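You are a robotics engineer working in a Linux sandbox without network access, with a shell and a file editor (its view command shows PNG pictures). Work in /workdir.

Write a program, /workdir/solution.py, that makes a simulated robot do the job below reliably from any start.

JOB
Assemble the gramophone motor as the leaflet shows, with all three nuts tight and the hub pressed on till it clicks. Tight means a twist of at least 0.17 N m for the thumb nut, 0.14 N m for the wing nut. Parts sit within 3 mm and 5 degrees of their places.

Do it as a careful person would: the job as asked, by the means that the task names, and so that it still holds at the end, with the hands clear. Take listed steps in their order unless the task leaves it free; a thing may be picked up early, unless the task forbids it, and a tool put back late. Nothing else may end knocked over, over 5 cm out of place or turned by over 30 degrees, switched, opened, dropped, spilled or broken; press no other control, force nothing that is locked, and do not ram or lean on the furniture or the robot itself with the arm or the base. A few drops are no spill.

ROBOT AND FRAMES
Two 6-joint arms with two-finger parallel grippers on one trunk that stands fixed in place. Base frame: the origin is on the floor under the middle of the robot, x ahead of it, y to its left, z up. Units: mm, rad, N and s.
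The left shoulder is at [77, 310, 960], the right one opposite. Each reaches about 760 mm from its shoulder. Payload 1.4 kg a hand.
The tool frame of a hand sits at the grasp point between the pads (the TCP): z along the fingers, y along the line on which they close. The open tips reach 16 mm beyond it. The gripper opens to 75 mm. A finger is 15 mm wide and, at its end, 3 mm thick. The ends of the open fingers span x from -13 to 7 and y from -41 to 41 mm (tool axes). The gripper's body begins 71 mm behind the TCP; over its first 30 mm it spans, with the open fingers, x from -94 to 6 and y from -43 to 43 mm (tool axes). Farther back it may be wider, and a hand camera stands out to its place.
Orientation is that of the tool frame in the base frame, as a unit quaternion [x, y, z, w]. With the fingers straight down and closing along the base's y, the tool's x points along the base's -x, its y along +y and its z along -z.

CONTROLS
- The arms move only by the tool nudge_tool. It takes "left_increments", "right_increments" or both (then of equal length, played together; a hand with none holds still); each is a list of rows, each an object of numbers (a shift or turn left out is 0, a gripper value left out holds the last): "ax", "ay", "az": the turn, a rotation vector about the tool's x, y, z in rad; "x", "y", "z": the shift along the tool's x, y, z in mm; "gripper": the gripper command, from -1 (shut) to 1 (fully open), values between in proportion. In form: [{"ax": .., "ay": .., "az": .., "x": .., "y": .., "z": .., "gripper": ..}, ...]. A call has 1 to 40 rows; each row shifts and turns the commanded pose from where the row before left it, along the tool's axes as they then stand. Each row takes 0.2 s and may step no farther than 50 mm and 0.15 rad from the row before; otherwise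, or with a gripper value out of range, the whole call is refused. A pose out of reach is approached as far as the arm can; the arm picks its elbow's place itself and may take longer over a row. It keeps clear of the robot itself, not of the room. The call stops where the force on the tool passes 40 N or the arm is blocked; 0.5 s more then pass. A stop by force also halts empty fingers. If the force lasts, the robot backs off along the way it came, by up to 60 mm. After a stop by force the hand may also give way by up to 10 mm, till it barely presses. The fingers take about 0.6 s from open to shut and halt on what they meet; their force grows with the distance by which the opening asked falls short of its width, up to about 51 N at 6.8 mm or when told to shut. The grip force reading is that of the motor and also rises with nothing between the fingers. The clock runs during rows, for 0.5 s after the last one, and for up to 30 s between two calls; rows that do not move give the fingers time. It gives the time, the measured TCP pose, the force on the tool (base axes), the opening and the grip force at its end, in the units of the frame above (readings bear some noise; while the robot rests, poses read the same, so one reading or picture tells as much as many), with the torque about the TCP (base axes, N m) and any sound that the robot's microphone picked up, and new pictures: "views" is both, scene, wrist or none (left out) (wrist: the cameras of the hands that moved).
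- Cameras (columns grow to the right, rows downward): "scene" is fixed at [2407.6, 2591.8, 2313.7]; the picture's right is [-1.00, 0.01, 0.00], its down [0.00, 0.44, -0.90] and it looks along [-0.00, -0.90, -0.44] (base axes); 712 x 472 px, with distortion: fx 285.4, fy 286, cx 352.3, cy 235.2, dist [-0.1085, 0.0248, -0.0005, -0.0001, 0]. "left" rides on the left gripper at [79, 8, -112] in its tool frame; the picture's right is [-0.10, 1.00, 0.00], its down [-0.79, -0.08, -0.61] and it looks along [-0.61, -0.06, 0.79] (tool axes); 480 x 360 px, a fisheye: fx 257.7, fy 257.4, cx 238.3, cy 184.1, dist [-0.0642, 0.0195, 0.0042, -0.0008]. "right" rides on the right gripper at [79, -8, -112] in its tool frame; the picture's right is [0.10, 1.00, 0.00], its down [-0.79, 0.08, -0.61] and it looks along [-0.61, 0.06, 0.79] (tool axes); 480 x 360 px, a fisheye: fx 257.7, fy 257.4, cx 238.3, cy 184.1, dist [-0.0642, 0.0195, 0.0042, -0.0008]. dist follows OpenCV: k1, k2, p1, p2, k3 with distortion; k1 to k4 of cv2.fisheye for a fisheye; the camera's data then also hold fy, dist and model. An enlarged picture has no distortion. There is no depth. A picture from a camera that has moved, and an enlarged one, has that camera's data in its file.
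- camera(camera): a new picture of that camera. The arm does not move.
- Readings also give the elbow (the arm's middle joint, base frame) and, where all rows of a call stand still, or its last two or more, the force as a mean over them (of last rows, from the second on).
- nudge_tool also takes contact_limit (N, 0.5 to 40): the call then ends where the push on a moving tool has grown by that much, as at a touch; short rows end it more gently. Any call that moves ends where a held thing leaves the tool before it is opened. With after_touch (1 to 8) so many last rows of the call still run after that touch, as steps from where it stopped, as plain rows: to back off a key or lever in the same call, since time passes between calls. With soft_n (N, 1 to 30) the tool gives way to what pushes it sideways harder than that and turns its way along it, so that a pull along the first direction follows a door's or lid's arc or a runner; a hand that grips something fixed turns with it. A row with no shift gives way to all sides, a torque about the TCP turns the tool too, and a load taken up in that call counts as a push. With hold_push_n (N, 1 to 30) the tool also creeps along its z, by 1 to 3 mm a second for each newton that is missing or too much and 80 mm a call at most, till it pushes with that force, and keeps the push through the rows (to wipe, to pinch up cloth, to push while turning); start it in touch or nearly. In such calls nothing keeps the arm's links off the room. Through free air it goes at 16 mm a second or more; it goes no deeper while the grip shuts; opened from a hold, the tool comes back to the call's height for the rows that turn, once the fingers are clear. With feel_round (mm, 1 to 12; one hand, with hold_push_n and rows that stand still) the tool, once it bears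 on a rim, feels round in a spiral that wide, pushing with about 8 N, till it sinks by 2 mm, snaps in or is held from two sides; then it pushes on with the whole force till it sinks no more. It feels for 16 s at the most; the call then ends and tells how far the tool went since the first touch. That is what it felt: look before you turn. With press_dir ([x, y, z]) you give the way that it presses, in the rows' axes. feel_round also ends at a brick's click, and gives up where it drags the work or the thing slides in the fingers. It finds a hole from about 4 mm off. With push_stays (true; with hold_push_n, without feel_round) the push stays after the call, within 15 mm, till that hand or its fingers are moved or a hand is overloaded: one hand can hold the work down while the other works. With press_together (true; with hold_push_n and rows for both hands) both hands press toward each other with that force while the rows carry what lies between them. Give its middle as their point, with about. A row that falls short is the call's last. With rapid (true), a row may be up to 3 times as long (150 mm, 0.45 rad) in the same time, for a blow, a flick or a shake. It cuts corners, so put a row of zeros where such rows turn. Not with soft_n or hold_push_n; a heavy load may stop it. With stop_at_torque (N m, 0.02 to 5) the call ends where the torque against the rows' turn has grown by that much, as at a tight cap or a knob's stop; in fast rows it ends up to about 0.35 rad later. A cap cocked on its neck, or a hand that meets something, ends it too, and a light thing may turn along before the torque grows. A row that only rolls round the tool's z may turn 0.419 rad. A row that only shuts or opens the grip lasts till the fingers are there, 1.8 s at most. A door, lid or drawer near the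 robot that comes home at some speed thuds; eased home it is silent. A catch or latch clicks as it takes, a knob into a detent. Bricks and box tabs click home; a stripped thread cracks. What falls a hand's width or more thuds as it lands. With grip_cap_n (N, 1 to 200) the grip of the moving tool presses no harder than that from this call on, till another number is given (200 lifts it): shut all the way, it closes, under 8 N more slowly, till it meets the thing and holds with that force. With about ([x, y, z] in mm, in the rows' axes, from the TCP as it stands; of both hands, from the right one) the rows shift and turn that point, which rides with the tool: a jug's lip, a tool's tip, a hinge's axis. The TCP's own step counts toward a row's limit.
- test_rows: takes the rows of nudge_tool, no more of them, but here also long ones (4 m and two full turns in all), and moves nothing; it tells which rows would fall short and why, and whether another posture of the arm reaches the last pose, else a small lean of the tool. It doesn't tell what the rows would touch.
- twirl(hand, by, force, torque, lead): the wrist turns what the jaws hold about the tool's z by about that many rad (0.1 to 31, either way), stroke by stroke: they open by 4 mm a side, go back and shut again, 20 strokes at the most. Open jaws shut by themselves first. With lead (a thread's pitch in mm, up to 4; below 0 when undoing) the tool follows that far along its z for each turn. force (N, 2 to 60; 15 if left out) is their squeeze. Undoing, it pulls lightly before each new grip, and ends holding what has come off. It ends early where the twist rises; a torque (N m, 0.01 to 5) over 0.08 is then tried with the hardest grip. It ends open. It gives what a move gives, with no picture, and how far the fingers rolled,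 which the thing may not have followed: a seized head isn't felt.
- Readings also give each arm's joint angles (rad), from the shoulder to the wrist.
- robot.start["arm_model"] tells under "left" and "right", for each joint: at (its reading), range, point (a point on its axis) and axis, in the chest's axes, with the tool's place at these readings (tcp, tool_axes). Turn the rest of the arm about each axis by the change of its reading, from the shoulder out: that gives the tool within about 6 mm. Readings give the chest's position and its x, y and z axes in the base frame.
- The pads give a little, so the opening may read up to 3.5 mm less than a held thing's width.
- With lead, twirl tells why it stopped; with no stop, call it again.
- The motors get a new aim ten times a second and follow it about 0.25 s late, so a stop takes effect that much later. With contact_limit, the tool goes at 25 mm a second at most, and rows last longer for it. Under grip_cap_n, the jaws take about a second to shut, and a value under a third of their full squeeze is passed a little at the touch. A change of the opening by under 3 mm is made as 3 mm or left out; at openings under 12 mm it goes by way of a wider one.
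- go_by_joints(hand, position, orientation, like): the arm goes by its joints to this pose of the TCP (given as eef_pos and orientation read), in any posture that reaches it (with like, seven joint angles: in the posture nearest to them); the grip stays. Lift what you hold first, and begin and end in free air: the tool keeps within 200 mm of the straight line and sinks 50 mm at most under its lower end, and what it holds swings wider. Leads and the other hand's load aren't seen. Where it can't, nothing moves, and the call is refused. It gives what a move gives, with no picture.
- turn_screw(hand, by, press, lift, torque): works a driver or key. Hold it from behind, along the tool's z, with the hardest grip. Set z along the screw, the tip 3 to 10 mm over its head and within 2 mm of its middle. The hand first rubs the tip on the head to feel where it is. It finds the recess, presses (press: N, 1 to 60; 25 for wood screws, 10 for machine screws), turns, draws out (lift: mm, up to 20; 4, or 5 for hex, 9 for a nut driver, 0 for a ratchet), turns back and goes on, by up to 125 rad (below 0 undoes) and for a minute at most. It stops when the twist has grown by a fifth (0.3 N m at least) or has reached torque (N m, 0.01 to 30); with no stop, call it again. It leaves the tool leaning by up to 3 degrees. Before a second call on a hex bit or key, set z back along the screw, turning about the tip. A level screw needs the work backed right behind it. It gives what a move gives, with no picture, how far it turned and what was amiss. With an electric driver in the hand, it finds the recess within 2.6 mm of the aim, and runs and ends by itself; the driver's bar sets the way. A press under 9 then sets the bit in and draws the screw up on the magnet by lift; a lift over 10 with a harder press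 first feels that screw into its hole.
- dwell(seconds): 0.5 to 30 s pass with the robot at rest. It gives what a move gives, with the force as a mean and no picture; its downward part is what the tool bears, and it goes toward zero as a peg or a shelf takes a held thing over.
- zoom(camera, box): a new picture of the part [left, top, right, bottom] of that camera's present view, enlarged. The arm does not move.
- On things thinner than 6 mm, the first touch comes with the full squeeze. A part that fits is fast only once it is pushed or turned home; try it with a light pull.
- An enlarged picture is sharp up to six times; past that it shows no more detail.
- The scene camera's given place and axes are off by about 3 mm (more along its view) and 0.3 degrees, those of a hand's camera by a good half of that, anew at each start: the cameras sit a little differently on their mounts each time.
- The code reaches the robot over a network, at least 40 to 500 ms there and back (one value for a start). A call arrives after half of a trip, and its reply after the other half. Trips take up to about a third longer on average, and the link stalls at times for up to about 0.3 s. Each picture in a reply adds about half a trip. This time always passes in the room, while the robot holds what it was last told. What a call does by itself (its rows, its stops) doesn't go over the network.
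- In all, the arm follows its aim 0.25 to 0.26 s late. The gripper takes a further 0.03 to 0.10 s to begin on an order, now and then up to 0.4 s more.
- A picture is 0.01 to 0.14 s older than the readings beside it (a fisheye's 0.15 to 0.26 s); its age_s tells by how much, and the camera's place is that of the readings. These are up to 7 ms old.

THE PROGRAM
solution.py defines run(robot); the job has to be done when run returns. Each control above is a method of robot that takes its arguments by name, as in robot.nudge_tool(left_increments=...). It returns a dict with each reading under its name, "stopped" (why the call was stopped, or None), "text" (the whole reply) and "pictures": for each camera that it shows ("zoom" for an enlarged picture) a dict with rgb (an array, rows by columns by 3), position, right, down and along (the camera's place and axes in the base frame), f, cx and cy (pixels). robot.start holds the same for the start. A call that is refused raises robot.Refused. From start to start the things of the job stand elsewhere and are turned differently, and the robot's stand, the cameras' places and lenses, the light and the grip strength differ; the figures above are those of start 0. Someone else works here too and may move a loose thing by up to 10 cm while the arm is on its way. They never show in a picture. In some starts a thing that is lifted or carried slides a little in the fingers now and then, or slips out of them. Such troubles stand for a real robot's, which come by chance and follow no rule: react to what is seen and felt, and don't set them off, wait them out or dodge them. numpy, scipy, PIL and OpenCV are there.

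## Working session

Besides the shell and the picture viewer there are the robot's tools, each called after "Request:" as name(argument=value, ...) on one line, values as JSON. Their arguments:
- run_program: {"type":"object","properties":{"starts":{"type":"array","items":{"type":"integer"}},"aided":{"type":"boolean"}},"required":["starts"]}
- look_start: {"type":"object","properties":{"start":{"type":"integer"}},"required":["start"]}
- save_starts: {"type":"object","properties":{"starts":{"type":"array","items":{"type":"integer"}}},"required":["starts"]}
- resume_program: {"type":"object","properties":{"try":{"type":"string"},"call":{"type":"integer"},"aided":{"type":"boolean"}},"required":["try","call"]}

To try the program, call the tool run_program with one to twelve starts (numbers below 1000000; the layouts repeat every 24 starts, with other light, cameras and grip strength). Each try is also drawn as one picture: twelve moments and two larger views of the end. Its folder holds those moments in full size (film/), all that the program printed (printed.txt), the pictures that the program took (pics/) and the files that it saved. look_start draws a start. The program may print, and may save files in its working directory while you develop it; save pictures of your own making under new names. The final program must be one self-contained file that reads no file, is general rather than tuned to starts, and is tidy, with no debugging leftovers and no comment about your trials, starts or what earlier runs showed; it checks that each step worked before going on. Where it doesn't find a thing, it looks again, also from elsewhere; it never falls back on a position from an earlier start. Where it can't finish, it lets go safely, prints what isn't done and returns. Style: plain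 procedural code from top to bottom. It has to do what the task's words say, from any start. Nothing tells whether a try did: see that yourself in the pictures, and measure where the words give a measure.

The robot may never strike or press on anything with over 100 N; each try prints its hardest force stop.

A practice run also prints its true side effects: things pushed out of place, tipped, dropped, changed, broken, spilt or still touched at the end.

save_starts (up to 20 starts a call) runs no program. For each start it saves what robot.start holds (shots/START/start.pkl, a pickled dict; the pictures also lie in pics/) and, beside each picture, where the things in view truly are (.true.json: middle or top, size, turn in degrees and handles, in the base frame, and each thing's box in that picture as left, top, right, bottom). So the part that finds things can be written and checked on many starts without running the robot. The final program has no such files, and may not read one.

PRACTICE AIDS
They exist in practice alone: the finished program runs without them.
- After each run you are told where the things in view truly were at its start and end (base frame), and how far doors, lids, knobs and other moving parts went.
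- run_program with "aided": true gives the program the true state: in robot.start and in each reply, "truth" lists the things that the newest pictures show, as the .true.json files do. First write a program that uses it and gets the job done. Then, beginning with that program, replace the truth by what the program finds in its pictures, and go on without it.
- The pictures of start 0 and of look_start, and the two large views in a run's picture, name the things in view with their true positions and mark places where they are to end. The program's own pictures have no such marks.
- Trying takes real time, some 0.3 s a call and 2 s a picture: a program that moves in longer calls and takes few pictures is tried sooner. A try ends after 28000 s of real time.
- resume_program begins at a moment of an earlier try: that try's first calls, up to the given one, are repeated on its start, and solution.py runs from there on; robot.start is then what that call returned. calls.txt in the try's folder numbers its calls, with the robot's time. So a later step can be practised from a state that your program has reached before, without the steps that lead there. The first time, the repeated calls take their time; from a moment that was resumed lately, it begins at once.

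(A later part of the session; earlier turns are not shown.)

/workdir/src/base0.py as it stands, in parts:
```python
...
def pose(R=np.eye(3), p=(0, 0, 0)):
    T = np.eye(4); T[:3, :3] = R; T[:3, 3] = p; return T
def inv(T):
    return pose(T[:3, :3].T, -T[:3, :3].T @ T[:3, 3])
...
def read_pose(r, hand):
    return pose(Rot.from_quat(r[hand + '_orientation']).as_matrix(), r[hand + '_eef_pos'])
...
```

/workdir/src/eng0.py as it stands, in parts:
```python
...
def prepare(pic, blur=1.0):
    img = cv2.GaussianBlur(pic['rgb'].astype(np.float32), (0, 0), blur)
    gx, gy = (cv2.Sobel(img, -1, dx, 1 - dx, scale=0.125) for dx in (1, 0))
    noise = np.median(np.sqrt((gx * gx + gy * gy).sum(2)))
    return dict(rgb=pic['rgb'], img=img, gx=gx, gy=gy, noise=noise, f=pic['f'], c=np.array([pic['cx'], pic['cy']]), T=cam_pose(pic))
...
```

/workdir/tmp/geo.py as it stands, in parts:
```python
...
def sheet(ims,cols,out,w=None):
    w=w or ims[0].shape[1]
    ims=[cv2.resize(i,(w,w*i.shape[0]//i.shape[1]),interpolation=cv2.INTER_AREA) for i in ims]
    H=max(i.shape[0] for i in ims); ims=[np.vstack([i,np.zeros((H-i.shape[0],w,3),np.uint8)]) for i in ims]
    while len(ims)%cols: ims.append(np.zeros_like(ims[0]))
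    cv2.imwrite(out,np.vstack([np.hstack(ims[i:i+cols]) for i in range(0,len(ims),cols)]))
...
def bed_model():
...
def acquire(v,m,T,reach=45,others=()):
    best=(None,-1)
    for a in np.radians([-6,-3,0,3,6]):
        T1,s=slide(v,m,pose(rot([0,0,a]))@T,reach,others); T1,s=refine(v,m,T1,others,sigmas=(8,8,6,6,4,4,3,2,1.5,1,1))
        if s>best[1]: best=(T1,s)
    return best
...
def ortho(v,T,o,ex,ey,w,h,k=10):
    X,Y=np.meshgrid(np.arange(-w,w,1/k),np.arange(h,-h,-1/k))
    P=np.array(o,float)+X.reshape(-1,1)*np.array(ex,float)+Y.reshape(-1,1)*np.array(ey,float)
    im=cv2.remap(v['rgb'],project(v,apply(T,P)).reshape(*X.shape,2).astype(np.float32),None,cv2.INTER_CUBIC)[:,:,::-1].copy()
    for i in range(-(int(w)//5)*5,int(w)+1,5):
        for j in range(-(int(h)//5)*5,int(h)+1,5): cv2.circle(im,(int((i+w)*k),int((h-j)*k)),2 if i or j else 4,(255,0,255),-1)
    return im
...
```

```bash
cd /workdir; cat tmp/geo.py; cat tmp/k3.py; cat tmp/logm.py tmp/mont.py; cat src/exp3.py
```

```text
import sys; sys.path.insert(0,'/workdir/src')
exec(open('/workdir/src/base0.py').read()); exec(open('/workdir/src/eng0.py').read())
from scipy.optimize import least_squares
def sheet(ims,cols,out,w=None):
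    w=w or ims[0].shape[1]
    ims=[cv2.resize(i,(w,w*i.shape[0]//i.shape[1]),interpolation=cv2.INTER_AREA) for i in ims]
    H=max(i.shape[0] for i in ims); ims=[np.vstack([i,np.zeros((H-i.shape[0],w,3),np.uint8)]) for i in ims]
    while len(ims)%cols: ims.append(np.zeros_like(ims[0]))
    cv2.imwrite(out,np.vstack([np.hstack(ims[i:i+cols]) for i in range(0,len(ims),cols)]))
def bundle(build,g,free,views,Ts,others=None,sigmas=(4,3,2,1.5,1,1),fixpose=False,gs=2.0,group=None):
    """fit geometry params g[free] and poses; views sharing a group index share a pose"""
    others=others or [()]*len(views); g0=dict(g); group=group or list(range(len(views)))
    ng=max(group)+1
    for sg in sigmas:
        m=build(g); rows=[];rhs=[]
        ms=[build({**g,k:g[k]+0.01}) for k in free]
        for i,(v,T) in enumerate(zip(views,Ts)):
            P,D,ok,cn=visible(v,m,T,others[i],px=3); eye=inv(T)[:3,3]
            if ok.sum()<5: continue
            Q=apply(T,P[ok]); uv,n,r,w=match(v,Q,D[ok]@T[:3,:3].T,sg)
            gg=v['f']/Q[:,2:]*np.c_[n,-(n*Q[:,:2]).sum(1)/Q[:,2]]@T[:3,:3]
            J=np.zeros((len(Q),len(free)+6*ng))
            for j,mm in enumerate(ms): J[:,j]=((outline(mm,eye,1,cn)[0][ok]-P[ok])*gg).sum(1)/0.01
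            if not fixpose: J[:,len(free)+6*group[i]:len(free)+6*group[i]+6]=np.c_[gg,np.cross(P[ok],gg)]
            rows.append(J*np.sqrt(w)[:,None]/sg); rhs.append(r*np.sqrt(w)/sg)
        J=np.vstack(rows); r=np.concatenate(rhs)
        W=np.r_[np.full(len(free),1/gs**2),np.tile([1/25,1/25,1/25,400,400,400],ng)]
        b=J.T@r; b[:len(free)]+=W[:len(free)]*np.array([g0[k]-g[k] for k in free])
        H=J.T@J+np.diag(W); x=np.linalg.solve(H,b)
        for j,k in enumerate(free): g[k]+=x[j]
        for i in range(len(Ts)): Ts[i]=Ts[i]@twist(x[len(free)+6*group[i]:len(free)+6*group[i]+6])
    sd=np.sqrt(np.diag(np.linalg.inv(H)))
    print(' '.join(f'{k}={g[k]:.2f}({sd[j]:.2f})' for j,k in enumerate(free)))
    return g,Ts
def bed(g):
    m=shape(); z=g['zt']
    add_prism(m,rect(-55,55,-120,120,0),[0,0,z],edges=False)
    add_loop(m,rect(-g['hx'],g['hx'],-g['hy'],g['hy'],z-0.5))
    add_loop(m,rect(g['lx0'],g['lx1'],g['ly0'],g['ly1'],z+0.1))
    for y,r,h,c,rt in ((100,g['rs'],g['hs'],g['cs'],g['rts']),(-100,g['rs'],g['hs'],g['cs'],g['rts']),(g['ya'],g['ra'],g['ha'],g['ca'],g['rta']),(g['y2'],g['r2'],g['h2'],g['c2'],g['rt2']),(g['y3'],g['r3'],g['h3'],g['c2'],g['rt3'])):
        add_rod(m,0,y,r,z,h-c,top=False,foot=False); add_rod(m,0,y,r,h-c,h,rtop=rt,foot=False)
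    for y,r in ((g['ya'],g['wa']),(g['y2'],g['w2']),(g['y3'],g['w3'])): add_rod(m,0,y,r,z,g['zw'],foot=False,limb=False)
    add_rod(m,0,g['yb'],g['rb'],z,g['hb']); add_ring(m,0,g['yb'],g['hb'],g['rbh'])
    for y in (g['yp1'],g['yp2']):
        add_rod(m,g['xp'],y,g['rp'],z,g['hp']-1.5,top=False); add_rod(m,g['xp'],y,g['rp'],g['hp']-1.5,g['hp'],rtop=g['rtp'])
    return m
def bed_model():
    m=shape()
    add_prism(m,rect(-54,54,-119,119,0),[0,0,15],edges=False)
    add_loop(m,rect(-52,-38,0,100,16.05))
    for y,r,h,c,rt in ((100,3,103,1.5,2),(-100,3,103,1.5,2),(50,4,105,1.6,2.95),(5,3,85,2,1.2),(-59,2.45,85,2,1)):
        add_rod(m,0,y,r,16,h-c,top=False,foot=False); add_rod(m,0,y,r,h-c,h,rtop=rt,foot=False)
    for y,r in ((50,7.95),(5,6.95),(-59,6.35)): add_rod(m,0,y,r,16,18,foot=False,limb=False)
    add_rod(m,0,-31,7.9,16,35.9); add_ring(m,0,-31,35.9,3.6)
    for y in (-46,-72):
        add_rod(m,-31,y,2.25,16,23.6,top=False); add_rod(m,-31,y,2.25,23.6,25.1,rtop=1.4)
    add_loop(m,rect(-54.5,54.5,-119.5,119.5,15.4))
    return m
def acquire(v,m,T,reach=45,others=()):
    best=(None,-1)
    for a in np.radians([-6,-3,0,3,6]):
        T1,s=slide(v,m,pose(rot([0,0,a]))@T,reach,others); T1,s=refine(v,m,T1,others,sigmas=(8,8,6,6,4,4,3,2,1.5,1,1))
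        if s>best[1]: best=(T1,s)
    return best
def teeth(n,r0,r1,z,phase=0,tip=0.0,root=0.0,x=0,y=0,saw=None):
    pts=[]
    for i in range(n):
        for f,r in (((0,r0),(saw,r1)) if saw is not None else ((-0.5+root/2,r0),(-tip/2,r1),(tip/2,r1),(0.5-root/2,r0))):
            a=phase+(i+f)*2*np.pi/n; pts.append((x+r*np.cos(a),y+r*np.sin(a),z))
    pts=np.array(pts); keep=np.linalg.norm(pts-np.roll(pts,1,0),axis=1)>1e-6
    return pts[keep]
def unwrap(v,T,x,y,z,r0,r1,n=1440):
    a=np.arange(n)*2*np.pi/n; r=np.arange(r1,r0,-0.1)
    P=np.stack([x+r[:,None]*np.cos(a),y+r[:,None]*np.sin(a),np.full((len(r),n),z)],-1).reshape(-1,3)
    uv=project(v,apply(T,P)).reshape(len(r),n,2).astype(np.float32)
    return cv2.remap(v['rgb'],uv,None,cv2.INTER_CUBIC)[:,:,::-1]
def ortho(v,T,o,ex,ey,w,h,k=10):
    X,Y=np.meshgrid(np.arange(-w,w,1/k),np.arange(h,-h,-1/k))
    P=np.array(o,float)+X.reshape(-1,1)*np.array(ex,float)+Y.reshape(-1,1)*np.array(ey,float)
    im=cv2.remap(v['rgb'],project(v,apply(T,P)).reshape(*X.shape,2).astype(np.float32),None,cv2.INTER_CUBIC)[:,:,::-1].copy()
    for i in range(-(int(w)//5)*5,int(w)+1,5):
        for j in range(-(int(h)//5)*5,int(h)+1,5): cv2.circle(im,(int((i+w)*k),int((h-j)*k)),2 if i or j else 4,(255,0,255),-1)
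    return im
def peg(g):
    m=shape()   # frame: peg board centre, z=0 on its top
    add_prism(m,rect(-69,69,-109,109,-8),[0,0,7],edges=False); add_loop(m,rect(-69.6,69.6,-109.6,109.6,-0.5))
    for y in (60,0):
        add_rod(m,-40,y,g['pr'],0,61.5,top=False); add_rod(m,-40,y,g['pr'],61.5,62,rtop=g['prt'],foot=False,limb=False); add_ring(m,-40,y,62,g['ph'])
    x,y=40,75
    add_rod(m,x,y,g['w_pr'],0,g['w_pz'],top=False,foot=False); add_rod(m,x,y,g['w_sr'],g['w_pz'],g['w_g0'],top=False,foot=False); add_rod(m,x,y,26,g['w_g0'],g['w_g1'],False,False,False)
    add_rod(m,x,y,g['w_hr'],g['w_g1'],55.6); add_ring(m,x,y,56,g['w_h'])
    x,y=40,-5
    add_rod(m,x,y,g['g_sr'],0,g['g_p0'],top=False); add_rod(m,x,y,g['g_pr'],g['g_p0'],g['g_p1']); add_rod(m,x,y,g['g_tr'],g['g_p1'],g['g_d0'],False,False)
    add_rod(m,x,y,g['g_dr'],g['g_d0'],g['g_d1']); add_ring(m,x,y,58,g['g_h'])
    x,y=40,-75
    add_rod(m,x,y,g['s_kr'],0,g['s_kz']); add_rod(m,x,y,20,22,26,False,False,False); add_rod(m,x,y,g['s_r'],g['s_g1'],88,top=False); add_rod(m,x,y,g['s_r'],88,90,foot=False,rtop=g['s_rt'])
    add_rod(m,x,y,g['s_pr'],g['s_p0'],g['s_p1'])
    x,y=g['bx'],-65
    add_prism(m,rect(x-g['b_w'],x+g['b_w'],y-g['b_l'],y+g['b_l'],0),[0,0,g['b_z']])
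    add_prism(m,rect(x+g['c0'],x+g['c1'],y-g['cw'],y+g['cw'],g['b_z']),[0,0,g['cz']-g['b_z']])
    add_prism(m,rect(x+g['c1'],x+g['p1'],y-g['pw'],y+g['pw'],g['pz0']),[0,0,g['pz1']-g['pz0']])
    for s in (13,-13): add_ring(m,x+g['hx'],y+s,g['b_z'],g['b_h'])
    return m
def gear(m,n,r0,r1,z0,z1,ph=0,x=0,y=0,tip=0.2,root=0.2):
    add_rod(m,x,y,r0,z0,z1,False,False,False); add_loop(m,teeth(n,r0,r1,z1,ph,tip,root,x,y))
def second(g):
    m=shape(); gear(m,56,g['r0'],g['r1'],34,g['z1'],g['ph']*0.03,tip=g['tip']*.1,root=g['root']*.1); add_rod(m,0,0,9,38,55.6); add_ring(m,0,0,56,3.15); return m
def spindle(g):
    m=shape(); gear(m,44,g['r0'],g['r1'],22,g['z1'],g['ph']*0.03,tip=g['tip']*.1,root=g['root']*.1); add_rod(m,0,0,3.45,26,88,top=False); add_rod(m,0,0,8.7,35,48); return m
def barrel(g):
    m=shape(); gear(m,72,34.75,37,0,g['z1'],g['ph']*0.03); add_rod(m,0,0,g['r'],g['z1'],g['zd']-g['c'],top=False); add_rod(m,0,0,g['r'],g['zd']-g['c'],g['zd'],rtop=g['r']-g['c'],limb=False)
    add_rod(m,0,0,g['rh'],g['zd'],32); add_ring(m,0,0,32,g['h']); return m
def ratchet(g):
    m=shape(); add_rod(m,0,0,17,0,8,False,False,False); t=teeth(24,g['r0'],g['r1'],8,0,saw=g['saw']*.1); add_loop(m,t); add_ring(m,0,0,8,g['h'])
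    for p in t[1::2]: m['lines'].append((p,p-[0,0,8]))
    add_loop(m,t-[0,0,8]); return m
def pawl(g):
    m=shape(); add_rod(m,0,0,g['r'],0,10); add_ring(m,0,0,10,g['h'])
    add_prism(m,[(0,g['a'],0),(g['bx'],g['by'],0),(g['cx'],g['cy'],0),(0,g['d'],0)],[0,0,10],edges=False)
    pts=np.array([(3,g['a']+(g['by']-g['a'])*3/g['bx'],0),(g['bx'],g['by'],0),(g['cx'],g['cy'],0),(3,g['d']+(g['cy']-g['d'])*3/g['cx'],0)])
    for z in (0,10): m['lines']+=list(zip(pts[:-1]+[0,0,z],pts[1:]+[0,0,z]))
    m['lines']+=list(zip(pts[1:3],pts[1:3]+[0,0,10])); return m
def nut(g):
    m=shape(); add_rod(m,0,0,g['r'],g['z'],14); add_rod(m,0,0,g['rc'],0,g['z'],top=False); add_ring(m,0,0,14,g['h']); return m
def wing(g):
    m=shape(); add_rod(m,0,0,g['r'],0,g['z']); add_ring(m,0,0,0,g['h']); add_ring(m,0,0,g['z'],g['h'])
    for s in (1,-1): add_prism(m,[(s*g[f'x{i}'],-g['t'],g[f'z{i}']) for i in range(6)],[0,2*g['t'],0],uprights=False)
    return m
def hub(g):
    m=shape(); add_rod(m,0,0,g['rb'],0,g['z0'],top=False); add_rod(m,0,0,24,g['z0'],g['z1']); add_rod(m,0,0,g['rf'],g['z1'],g['z2'],foot=False,limb=False)
    add_rod(m,0,0,g['rp'],g['z2'],g['z3'],top=False); add_rod(m,0,0,g['rp'],g['z3'],g['z4'],rtop=g['rt']); return m
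def bridge(g):
    m=shape(); add_prism(m,rect(-g['w'],g['w'],-g['l'],g['l'],0),[0,0,6])
    for y,k in ((100,'hs'),(-100,'hs'),(50,'ha'),(5,'h2'),(-31,'hb'),(-59,'h3')): add_ring(m,0,y,6,g[k])
    for p in 'ps':
        add_rod(m,g[p+'x'],g[p+'y'],g[p+'r'],6,g[p+'z']-1.5,top=False); add_rod(m,g[p+'x'],g[p+'y'],g[p+'r'],g[p+'z']-1.5,g[p+'z'],rtop=g[p+'t'])
    return m
exec(open('/workdir/tmp/k2.py').read().split('for key,(C,D)')[0])
def fk2(h,q,e):
    s=SIDE[h]; Rz=rot([0,0,-s*q[0]])
    R1=Rz@rot([e[0],0,0]); R2=R1@rot([0,q[1],0])@rot([e[1],0,e[2]]); R3=R2@rot([0,q[2]-0.2401,0])@rot([e[3],0,e[4]]); R4=R3@rot([0,q[3]+0.2401,0])@rot([0,0,e[5]])
    w=Rz@[20+e[6]*100,e[7]*100,0]+R2@[0,0,264+e[8]*100]+R3@[0,0,252.2+e[9]*100]+R4@[0,0,74+e[10]*100]
    R=R4@rot([-s*(q[4]-np.pi/2),0,0])@rot([0,e[11],0])@rot([0,0,-s*q[5]])
    return pose(R,w+[60,300*s,960]-R@WRIST)
for key,(C,D) in out.items():
    h=key[1]; prev=[D[max(i-1,0)][0] for i in range(len(D))]
    keep=[i for i in range(len(D)) if D[i][2]>0.42]; D=[D[i] for i in keep]; prev=[prev[i] for i in keep]
    tau=[grav(h,d[0]) for d in D]
    for name in ('','sag','sag lash','sag lash geo','sag lash gain','sag lash sin'):
        def res(x,full=False):
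            r=[]
            for (q,Tc,sc,_),t,qp in zip(D,tau,prev):
                qq=q+x[:6]*0.01
                if 'sag' in name: qq+=x[12:18]*0.01*t
                if 'lash' in name: qq+=x[24:30]*0.01*np.sign(q-qp)
                if 'gain' in name: qq+=x[30:36]*0.01*(q-D[0][0])
                if 'sin' in name: qq+=x[30:36]*0.01*np.sin(q)+x[36:42]*0.01*np.cos(q)
                T=fk2(h,qq,x[30:42]*0.01*('geo' in name))@C@twist(x[6:12]*[1,1,1,.003,.003,.003])
                T=pose(p=[60,300*SIDE[h],960])@twist(x[18:24]*[3,3,3,.01,.01,.01])@pose(p=[-60,-300*SIDE[h],-960])@T
                r.append(np.r_[apply(T,[0,0,200])-apply(Tc,[0,0,200]),np.degrees(rotvec(T[:3,:3]@Tc[:3,:3].T))*3])
            r=np.array(r)
            return r if full else np.r_[r.ravel(),x*0.1]
        x=least_squares(res,np.zeros(42),loss='cauchy',f_scale=0.7).x; r=res(x,True)
        print(key,name,'med',np.median(abs(r),0)*1.48/[1,1,1,3,3,3],'outl',[(keep[i],np.round(np.abs(r[i]).max(),1)) for i in np.flatnonzero(np.abs(r).max(1)>2)])
        if name=='sag lash': print('    off deg',np.degrees(x[:6]*.01),'mount',x[6:12],'sag',x[12:18],'base',x[18:24]*[3,3,3,.573,.573,.573],'lash',x[24:30])
        if name=='sag lash geo': print('    geo',x[30:])
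import sys,pickle,cv2,numpy as np
# logm.py log out cols width idx-range
L=pickle.load(open(sys.argv[1],'rb')); cols=int(sys.argv[3]); w=int(sys.argv[4]); idx=eval(sys.argv[5])
ims=[]
for i in idx:
    if i>=len(L): break
    im=L[i]['pic']['rgb'][:,:,::-1]
    if L[i]['hand']!='scene': im=im[::-1,::-1]
    im=cv2.resize(np.ascontiguousarray(im),(w,w*im.shape[0]//im.shape[1]),interpolation=cv2.INTER_AREA)
    im=np.vstack([im,np.zeros((w-im.shape[0],w,3),np.uint8)])
    cv2.putText(im,f"{i} {L[i]['tag']}",(3,14),0,0.5,(255,0,255),1); ims.append(im)
while len(ims)%cols: ims.append(np.zeros_like(ims[0]))
cv2.imwrite(sys.argv[2],np.vstack([np.hstack(ims[i:i+cols]) for i in range(0,len(ims),cols)]))
import sys,cv2,numpy as np
# usage: mont.py out cols width files...
out=sys.argv[1]; cols=int(sys.argv[2]); w=int(sys.argv[3]); fs=sys.argv[4:]
ims=[]
for f in fs:
    im=cv2.imread(f); h=int(im.shape[0]*w/im.shape[1]); im=cv2.resize(im,(w,h),interpolation=cv2.INTER_AREA if w<im.shape[1] else cv2.INTER_CUBIC)
    cv2.putText(im,f.split('/')[-1][:-4],(3,14),0,0.45,(0,0,255),1); ims.append(im)
H=max(i.shape[0] for i in ims)
ims=[np.vstack([i,np.zeros((H-i.shape[0],w,3),np.uint8)]) for i in ims]
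while len(ims)%cols: ims.append(np.zeros_like(ims[0]))
cv2.imwrite(out,np.vstack([np.hstack(ims[i:i+cols]) for i in range(0,len(ims),cols)]))
def run(robot):
    setup(robot)
    d=np.radians; rng=np.random.default_rng(1)
    Y=robot.start['truth']
    Y0=[t for t in Y if t['name']=='motor bridge'][0]['centre'][1]-268
    for h in ('left','right'):
        move(h,pose(down(0,0),[330,380*SIDE[h],980]))
    for h in ('left','right'):
        n=0
        while n<22:
            yaw=rng.uniform(-110,110)-SIDE[h]*35; tilt=rng.uniform(-15,40)
            R=down(d(yaw),d(tilt))@rot([rng.uniform(-.3,.3),0,0]); ray=R@unit([-.61,0,.79])
            T=pose(R,np.array([465,Y0,790])+rng.uniform(-1,1,3)*[50,90,0]-ray*rng.uniform(100,220))
            if slack(h,T)<0.1 or T[2,3]<900 or apply(T,[-94,0,-71])[2]<900 or apply(T,[95,0,-112])[2]<880 or apply(T,[95,0,-112])[0]>600 or T[0,3]>540: continue
            A=now(h); w=rotvec(A[:3,:3].T@R)
            if min(slack(h,pose(A[:3,:3]@rot(w*t),A[:3,3]+t*(T[:3,3]-A[:3,3]))) for t in np.linspace(0,1,12))<0.03: continue
            if max(abs(ik(h,T)-ik(h,A))[[5]])>2.5: continue
            move(h,T,grip=1); zoom(h,[110,20,370,280],tag='cal'); n+=1
        move(h,pose(down(0,0),[330,380*SIDE[h],980]))
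    if 'motor bed' in [t['name'] for t in Y] and Y0==65:
        h='right'
        for yaw,tilt,pos,at in ((100,40,[560,Y0-400,815],[570,Y0-335,800]),(75,42,[540,Y0-420,810],[570,Y0-290,795]),(60,42,[440,Y0-400,805],[495,Y0-325,790]),(100,15,[490,Y0-390,850],[495,Y0-325,790]),
              (0,45,[430,Y0-230,860],[570,Y0-185,790]),(-10,45,[430,Y0-225,860],[570,Y0-265,790])):
            T=pose(down(d(yaw),d(tilt)),pos)
            if slack(h,T)<0: print('skip',yaw); continue
            hi=now(h); hi[2,3]=max(hi[2,3],900); move(h,hi); hi=T.copy(); hi[2,3]=900; move(h,hi); move(h,T)
            zoom(h,at=at,size=130,tag='peg')
    save()
```

```bash
cd /workdir; ls shots/1 shots/1/pics start0/pics; python3 -c "
import json
d=json.load(open([f for f in __import__('glob').glob('shots/1/pics/*scene.true.json')][0]))
print(json.dumps(d)[:5000])
"; cat tmp/g5.py; cat tmp/g4.py
```

```text
shots/1:
pics
start.pkl

shots/1/pics:
000_left.json
000_left.png
000_left.true.json
000_right.json
000_right.png
000_right.true.json
000_scene.json
000_scene.png
000_scene.true.json

start0/pics:
000_left.json
000_left.png
000_right.json
000_right.png
000_scene.json
000_scene.png
{"time_s": 0.0, "things": [{"name": "spring barrel", "centre": [664.0, 239.0, 756.0], "size": [70.0, 70.0, 32.0], "yaw": 113.0, "tilt": 0, "foot_top_z": [740.0, 772.0], "box": [262, 160, 291, 188]}, {"name": "second wheel", "centre": [570.0, -220.0, 788.0], "size": [54.0, 54.0, 56.0], "yaw": -90.0, "tilt": 0, "foot_top_z": [760.0, 816.0], "box": [461, 193, 488, 218]}, {"name": "turntable spindle", "centre": [570.0, -370.0, 805.0], "size": [42.0, 42.0, 90.0], "yaw": -90.0, "tilt": 0, "foot_top_z": [760.0, 850.0], "box": [528, 192, 552, 221]}, {"name": "governor", "centre": [570.0, -300.0, 789.0], "size": [32.0, 32.0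, 58.0], "yaw": -90.0, "tilt": 0, "foot_top_z": [760.0, 818.0], "box": [502, 195, 521, 218]}, {"name": "speed brake", "centre": [497.0, -360.0, 790.0], "size": [38.0, 23.0, 61.0], "yaw": -90.0, "tilt": 0, "foot_top_z": [760.0, 821.0], "box": [528, 225, 552, 250]}, {"name": "pillar", "centre": [490.0, -235.0, 791.0], "size": [16.0, 16.0, 62.0], "yaw": -90.0, "tilt": 0, "foot_top_z": [760.0, 822.0], "box": [476, 225, 492, 248]}, {"name": "pillar", "centre": [490.0, -295.0, 791.0], "size": [16.0, 16.0, 62.0], "yaw": -90.0, "tilt": 0, "foot_top_z": [760.0, 822.0], "box": [504, 227, 521, 250]}, {"name": "motor bridge", "centre": [475.0, 233.0, 771.0], "size": [232.0, 40.0, 19.0], "yaw": -90.0, "tilt": 0, "foot_top_z": [762.0, 781.0], "box": [207, 224, 317, 249]}, {"name": "pawl", "centre": [361.0, 141.0, 757.0], "size": [12.0, 26.0, 10.0], "yaw": 121.0, "tilt": 0, "foot_top_z": [752.0, 762.0], "box": [295, 283, 301, 296]}, {"name": "ratchet wheel", "centre": [558.0, 176.0, 756.0], "size": [37.0, 37.0, 8.0], "yaw": 27.0, "tilt": 0, "foot_top_z": [752.0, 760.0], "box": [286, 201, 304, 218]}, {"name": "thumb nut", "centre": [344.0, -198.0, 759.0], "size": [24.0, 24.0, 14.0], "yaw": -60.0, "tilt": 0, "foot_top_z": [752.0, 766.0], "box": [462, 300, 476, 314]}, {"name": "thumb nut", "centre": [367.0, 208.0, 759.0], "size": [24.0, 24.0, 14.0], "yaw": -106.0, "tilt": 0, "foot_top_z": [752.0, 766.0], "box": [259, 277, 271, 290]}, {"name": "wing nut", "centre": [314.0, -77.0, 750.0], "size": [42.0, 16.0, 22.0], "yaw": -179.0, "tilt": 90, "foot_top_z": [734.0, 765.0], "box": [400, 309, 412, 331]}, {"name": "turntable hub", "centre": [615.0, 6.0, 768.0], "size": [48.0, 48.0, 32.0], "yaw": -164.0, "tilt": 0, "foot_top_z": [752.0, 784.0], "box": [361, 181, 382, 200]}, {"name": "bridge rest",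 "centre": [475.0, 233.0, 757.0], "size": [170.0, 60.0, 10.0], "yaw": -90.0, "tilt": 0, "foot_top_z": [752.0, 762.0], "box": [221, 224, 304, 254]}, {"name": "peg board", "centre": [530.0, -295.0, 767.0], "size": [220.0, 140.0, 30.0], "yaw": -90.0, "tilt": 0, "foot_top_z": [752.0, 782.0], "box": [453, 203, 559, 263]}]}
exec(open('/workdir/tmp/g4.py').read().split("job('second'")[0])
def spec(v,T,x,y,z,r0,r1):
    im=unwrap(v,T,x,y,z,r0,r1).astype(float); F=np.abs(np.fft.rfft(im,axis=1)).sum(2); n=15+F[:,15:100].max(0).argmax()
    r=np.arange(r1,r0,-0.1); a=F[:,n]/F[:,n].max(); print('teeth',n,'r half-range',r[a>0.35].min().round(1),r[a>0.35].max().round(1)); return im.astype(np.uint8)
u=[spec(Vp[0],Tp[0],40,75,38,25,31),spec(Vp[2],Tp[2],40,-75,25.5,19,25)]
spec(Vp[5],Tp[5],40,75,38,25,31); spec(Vp[5],Tp[5],40,-75,25.5,19,25)
cv2.imwrite('tmp/b.png',np.vstack(u))
job('ratchet',ratchet,dict(r0=17,r1=19.6,saw=8.5,h=4.4),['h'],[21,22],yaws([558,176,752],np.arange(0,15,2)))
job('ratchet',ratchet,dict(r0=17,r1=19.6,saw=9.99,h=4.4),['h'],[21,22],yaws([558,176,752],np.arange(0,15,2)))
job('ratchet',ratchet,dict(r0=17,r1=19.6,saw=1.5,h=4.4),['h'],[21,22],yaws([558,176,752],np.arange(0,15,2)))
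job('bridge',bridge,dict(w=20,l=116,hs=3.4,ha=4.4,h2=3.3,hb=3.8,h3=2.8,px=11.5,py=25,pr=2.2,pz=17,pt=1,sx=-4.5,sy=21.5,sr=1.5,sz=14,st=.8),'l hs ha h2 hb h3 px py pr pz pt sx sy sr sz'.split(),range(25,31),yaws([475,233,762],[-2,0,2]),show=(0,1,2,3,4))
sheet(ims,4,'tmp/a.png',470)
exec(open('/workdir/tmp/geo.py').read())
L=pickle.load(open('runs/007_start1/log.pkl','rb')); cal=pickle.load(open('tmp/cal7.pkl','rb')); ims=[]; R={}
def job(name,build,g,free,idx,cands,reach=50,show=(0,),pre=None):
    m=build(g); V=[];Ts=[]
    for i in idx:
        v=prepare(L[i]['pic'],1.1) if pre is None else pre[i][0]; best=(None,-1)
        for T in cands:
            T=(inv(cal[i]) if pre is None else pre[i][1])@T
            T,s=slide(v,m,T,reach); T,s=refine(v,m,T,sigmas=(4,3,2,2,1.5,1),prior=(3,0.03))
            if s>best[1]: best=(T,s)
        V.append(v); Ts.append(best[0])
    print(name,end=': '); g,Ts=bundle(build,g,free or list(g),V,Ts,sigmas=(6,5,4,4,3,3,2,2,1.5,1.5,1,1),gs=1.0); m=build(g); R[name]=g
    for k in show: ims.append(draw(V[k],[(m,Ts[k])])[::-1,::-1])
    if pre is None: print('   pos',[np.round((cal[i]@T)[:3,3],1).tolist() for i,T in zip(idx,Ts)])
def yaws(p,a,R0=np.eye(3)): return [pose(rot([0,0,np.radians(x)])@R0,p) for x in a]
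_,Tp,Vp=pickle.load(open('tmp/pegfit.pkl','rb')); pre=list(zip(Vp,Tp))
job('second',second,dict(r0=26.75,r1=29,z1=38,ph=0,tip=2,root=2),None,[0,5],yaws([40,75,0],np.arange(0,6.4,.8)),1,pre=pre)
job('spindle',spindle,dict(r0=20.75,r1=23,z1=26,ph=0,tip=2,root=2),None,[2,5,6],yaws([40,-75,0],np.arange(0,8.2,.8)),1,pre=pre)
job('barrel',barrel,dict(z1=4,ph=0,r=29,zd=30,c=1,rh=8,h=4.3),None,[19,20],yaws([664,239,740],[0,1,2,3,4]),show=(0,1))
job('ratchet',ratchet,dict(r0=17,r1=19.7,saw=8.5,h=4.4),None,[21,22],yaws([558,176,752],np.arange(0,15,2)))
job('pawl',pawl,dict(r=5.5,h=2.4,a=4.5,bx=17.5,by=2.7,cx=20,cy=-2,d=-3.7),['r','h','a','bx','by','cx','d'],[31,32,33],yaws([354,139,752],[12,18,24]),show=(0,1,2))
job('nut',nut,dict(r=11.6,z=4,rc=8,h=3.3),None,[34,35,36],yaws([367,208,752],[0]),show=(1,))
W=rot([0,0,0])@np.array([[1,0,0],[0,0,1],[0,-1,0]])
job('wing',wing,dict(r=8,z=11,h=4.3,t=2,x0=7.5,z0=2,x1=22,z1=8,x2=23.5,z2=10,x3=23.5,z3=18.5,x4=14,z4=21,x5=7.5,z5=11),None,[37,38],[pose(rot([0,0,a])@rot([0,b,0])@W,[314,-87,750]) for a in (-.1,0,.1) for b in (-.5,-.35,-.2)],show=(0,1))
job('hub',hub,dict(rb=10,z0=12,z1=20,rf=22,z2=21,rp=3.5,z3=29.5,z4=32,rt=1.5),None,[23,24],yaws([615,6,752],[0]),show=(0,1))
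job('bridge',bridge,dict(w=19,l=116,hs=3.4,ha=4.4,h2=3.3,hb=3.8,h3=2.8,px=11.5,py=25,pr=2.2,pz=17,pt=1,sx=-4.5,sy=21.5,sr=1.5,sz=14,st=.8),None,range(25,31),yaws([475,233,762],[0]),show=(0,1,4))
sheet(ims,4,'tmp/a.png',470); pickle.dump(R,open('tmp/parts.pkl','wb'))
```

View /workdir/start0/pics/000_scene.png

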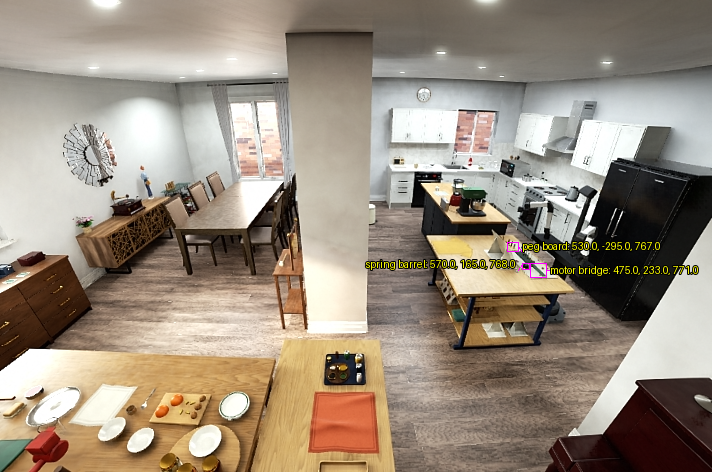

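```bash
cd /workdir; python3 tmp/logm.py runs/007_start1/log.pkl tmp/a.png 4 360 "[3,6,19,21,23,25,26,27,31,34,37,38]"; ls runs/007_start1 runs/007_start1/film | head -50
```

```text
runs/007_start1:
calls.txt
film
film.png
log.pkl
pics
printed.txt
solution.py

runs/007_start1/film:
00_0s.png
01_11s.png
02_34s.png
03_44s.png
04_55s.png
05_66s.png
06_85s.png
07_98s.png
08_112s.png
09_126s.png
10_149s.png
11_165s.png
```

View /workdir/tmp/a.png

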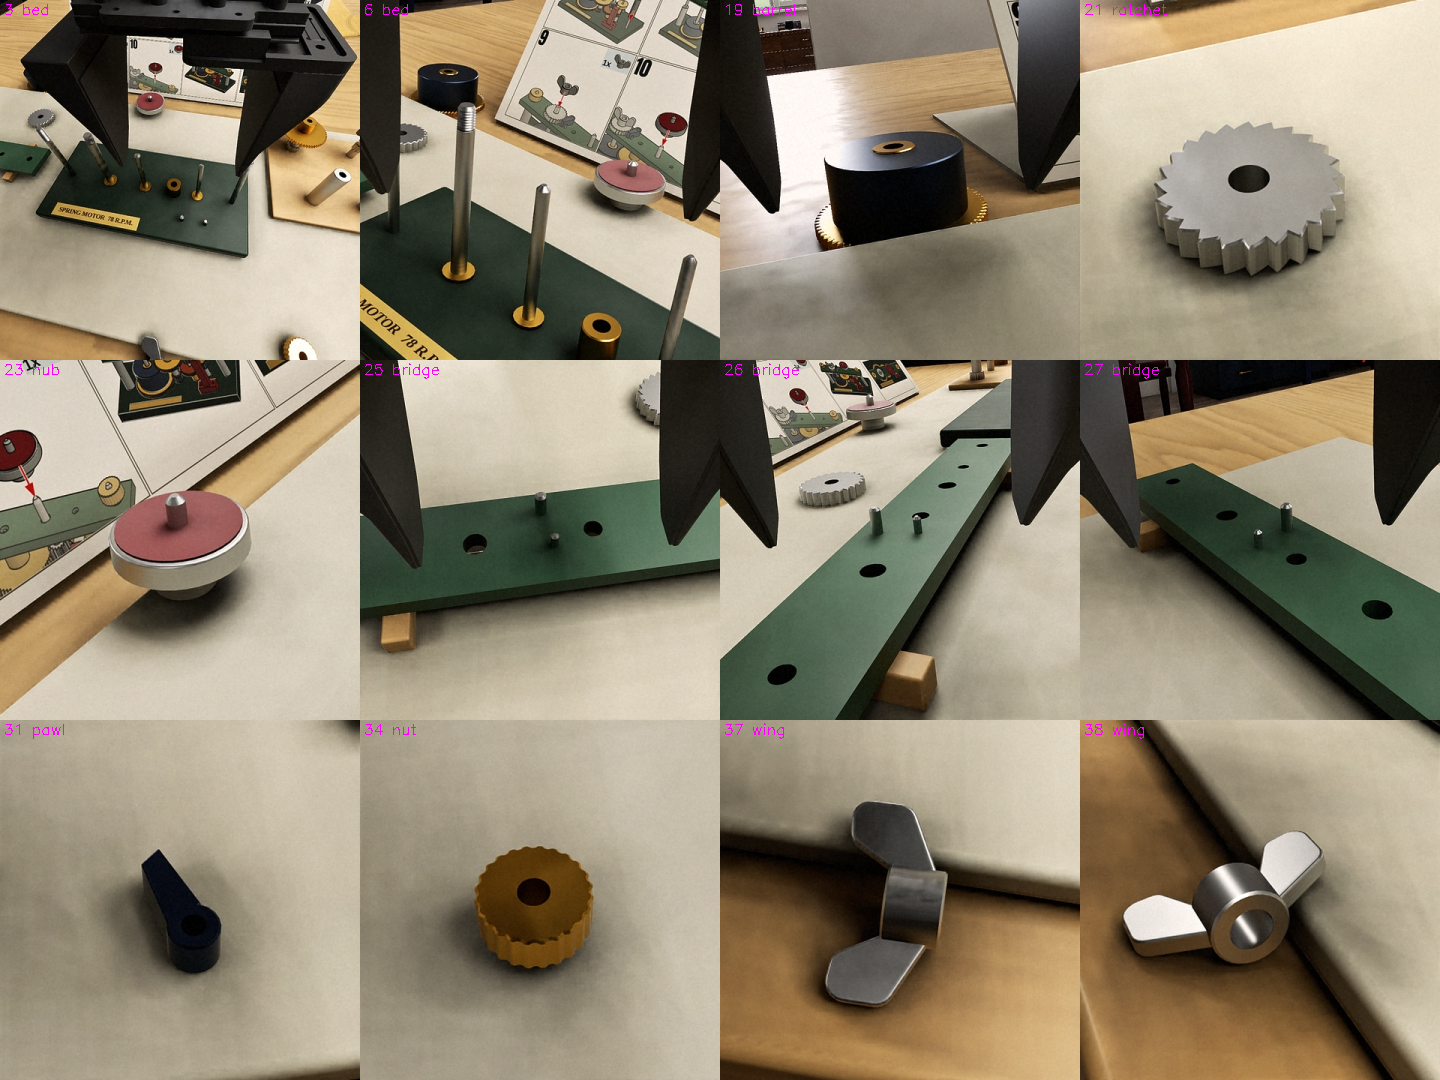

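```bash
cd /workdir; cat src/exp2.py | head -20; python3 tmp/logm.py runs/006_start1/log.pkl tmp/a.png 4 400 "range(12)"
```

```text
def run(robot):
    setup(robot)
    d=np.radians
    p=robot.start['pictures']['scene']; Tc=cam_pose(p)
    def szoom(at,size,tag):
        P=apply(inv(Tc),at); uv=cv2.projectPoints(P[None],np.zeros(3),np.zeros(3),np.array([[p['f'],0,p['cx']],[0,p['fy'],p['cy']],[0,0,1]]),p['dist'])[0].ravel()
        zoom('scene',[uv[0]-size/2,uv[1]-size/3,uv[0]+size/2,uv[1]+size/3],tag=tag)
    szoom([470,-35,800],135,'s_bed'); szoom([530,-295,790],135,'s_peg'); szoom([475,233,765],125,'s_bridge')
    # bed from many sides
    for h,yaw,tilt,pos in (('right',0,0,[430,-80,900]),('right',30,30,[400,-70,890]),('right',60,15,[440,-130,900]),('right',10,45,[380,-40,870]),
                           ('left',0,0,[430,20,900]),('left',-30,30,[400,30,890]),('left',-70,15,[450,90,900]),('left',-10,45,[380,10,870])):
        if h=='left' and yaw==0: move('right',pose(down(0,0),[330,-380,950]))
        move(h,pose(down(d(yaw),d(tilt)),pos),grip=1)
        zoom(h,[90,20,390,300],tag='bed')
        zoom(h,[165,90,315,240],tag='bed')
    for tag,at in (('barrel',[664,239,756]),('ratchet',[558,176,756]),('hub',[615,6,768]),('bridge',[475,260,770]),('bridge',[475,200,770]),('pawl',[361,141,757]),('nut',[367,208,759]),('wing',[314,-77,750])):
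        h='left'
        if tag=='wing': move('left',pose(down(0,0),[330,380,950])); h='right'
        views={'barrel':((-5,38,60),(-35,38,70)),'hub':((-45,42,110),(-70,40,110)),'ratchet':((-10,15,40),(-50,35,40))}.get(tag,((0,0,35),(-60,35,35),(60,30,35)))
        for yaw,tilt,back in views:
```

View /workdir/tmp/a.png

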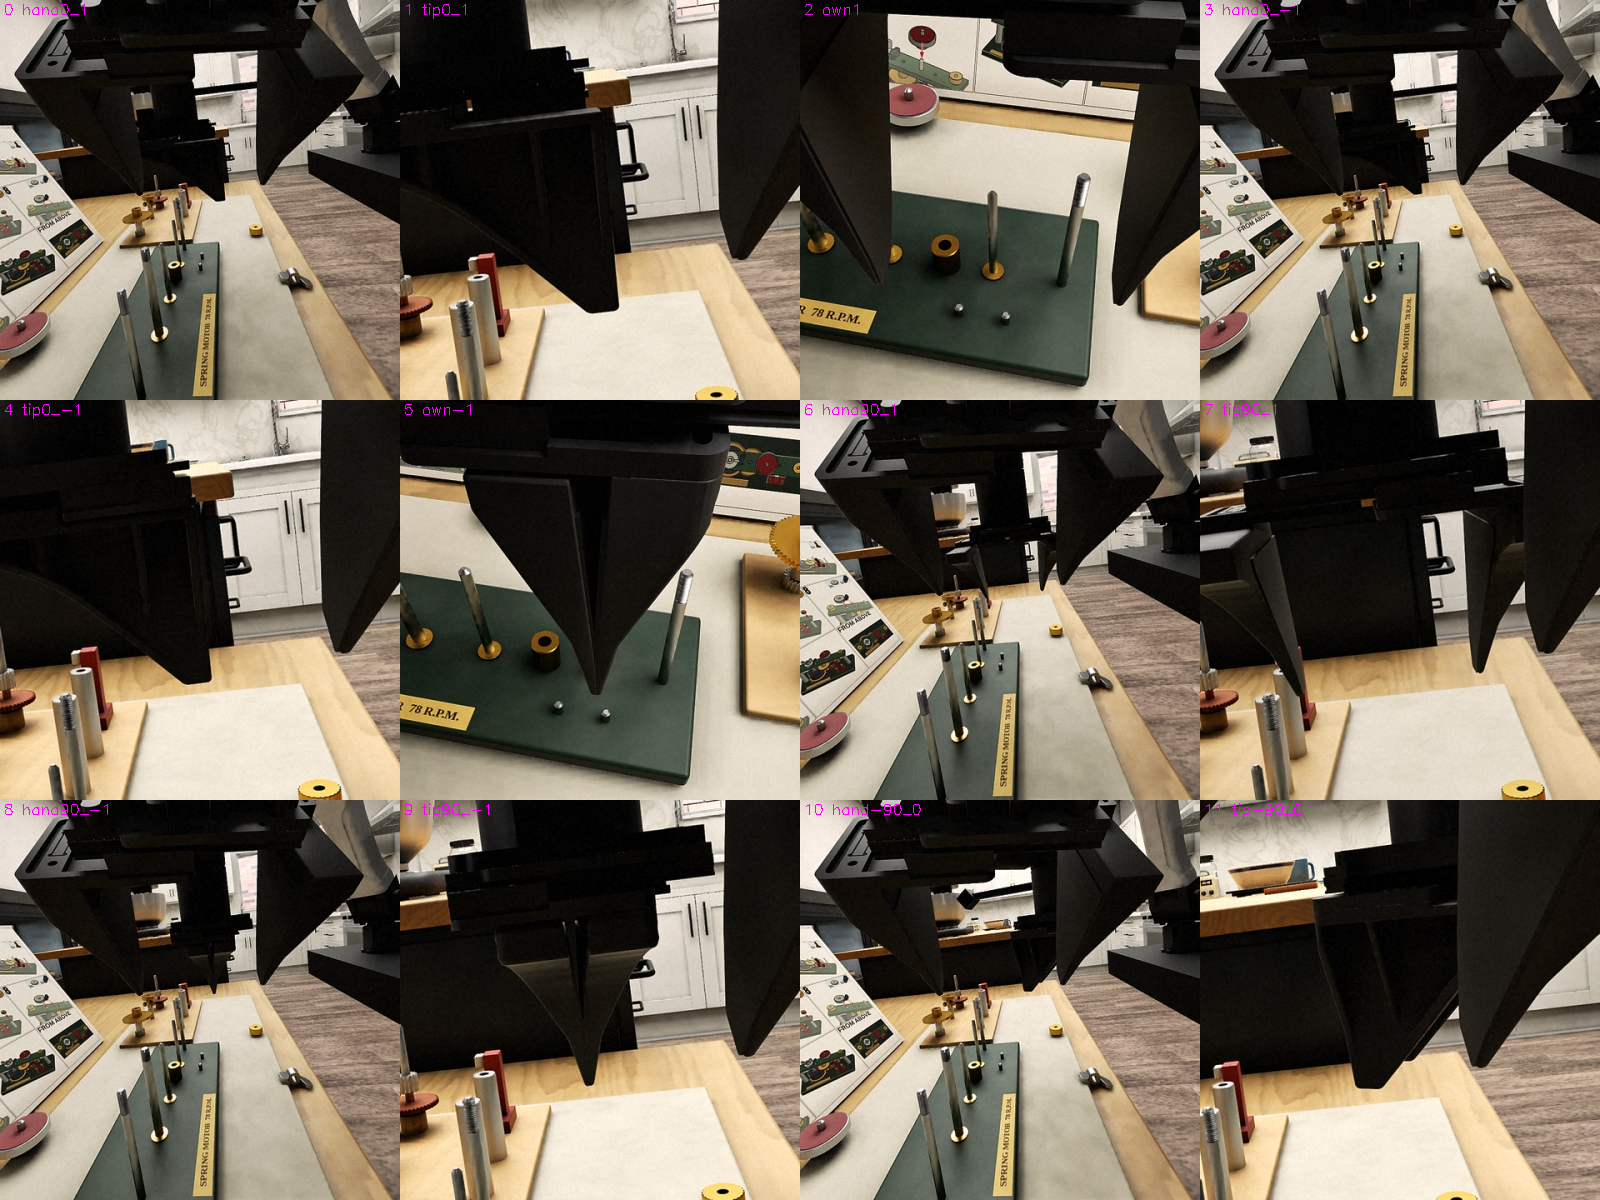

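```bash
cd /workdir; cat > tmp/f1.py <<'EOF'
exec(open('/workdir/tmp/geo.py').read())
L=pickle.load(open('runs/006_start1/log.pkl','rb'))
bed0=pose(p=[465,-35,752]); m=bed_model()
def camw(i):
    v=prepare(L[i]['pic'],1.0); T,s=acquire(v,m,inv(v['T'])@bed0); print(i,s); return v,bed0@inv(T)
v0,W0=camw(0); v2,W2=camw(2)
C=inv(read_pose(L[2]['r'],'right'))@v2['T']; print(C)
Tool=W2@inv(C)
v1=prepare(L[1]['pic']); 
def br(v):
    v=dict(v); v['rgb']=(255*(v['rgb']/255.)**0.4).astype(np.uint8); return v
T=inv(W0)@Tool; print('cam in tool',inv(T)[:3,3])
a=ortho(br(v1),T,[-40,37.5,-40],[1,0,0],[0,0,-1],65,65,6)
# front view: hand turned by 90 deg
v6,W6=camw(6); dR=inv(read_pose(L[2]['r'],'right'))@read_pose(L[9]['r'],'right'); T9=inv(W6)@Tool@dR; print('cam in tool',inv(T9)[:3,3])
b=ortho(br(prepare(L[9]['pic'])),T9,[-30,0,-40],[0,1,0],[0,0,-1],65,65,6)
sheet([a,b],2,'tmp/a.png')
EOF
python3 tmp/f1.py
```

```text
0 0.6201338021744247
2 0.5476327182395584
[[ 9.77467419e-02 -7.85975992e-01 -6.10481215e-01  7.81782179e+01]
 [ 9.95211123e-01  7.68087866e-02  6.04585065e-02 -6.15643582e+00]
 [-6.28613233e-04 -6.13467318e-01  7.89719858e-01 -1.10982091e+02]
 [ 0.00000000e+00  0.00000000e+00  0.00000000e+00  1.00000000e+00]]
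cam in tool [-12.30842106 313.71439809 -82.30717369]
6 0.6221223795902596
cam in tool [-314.83851497  -10.32517096  -83.74743839]
```

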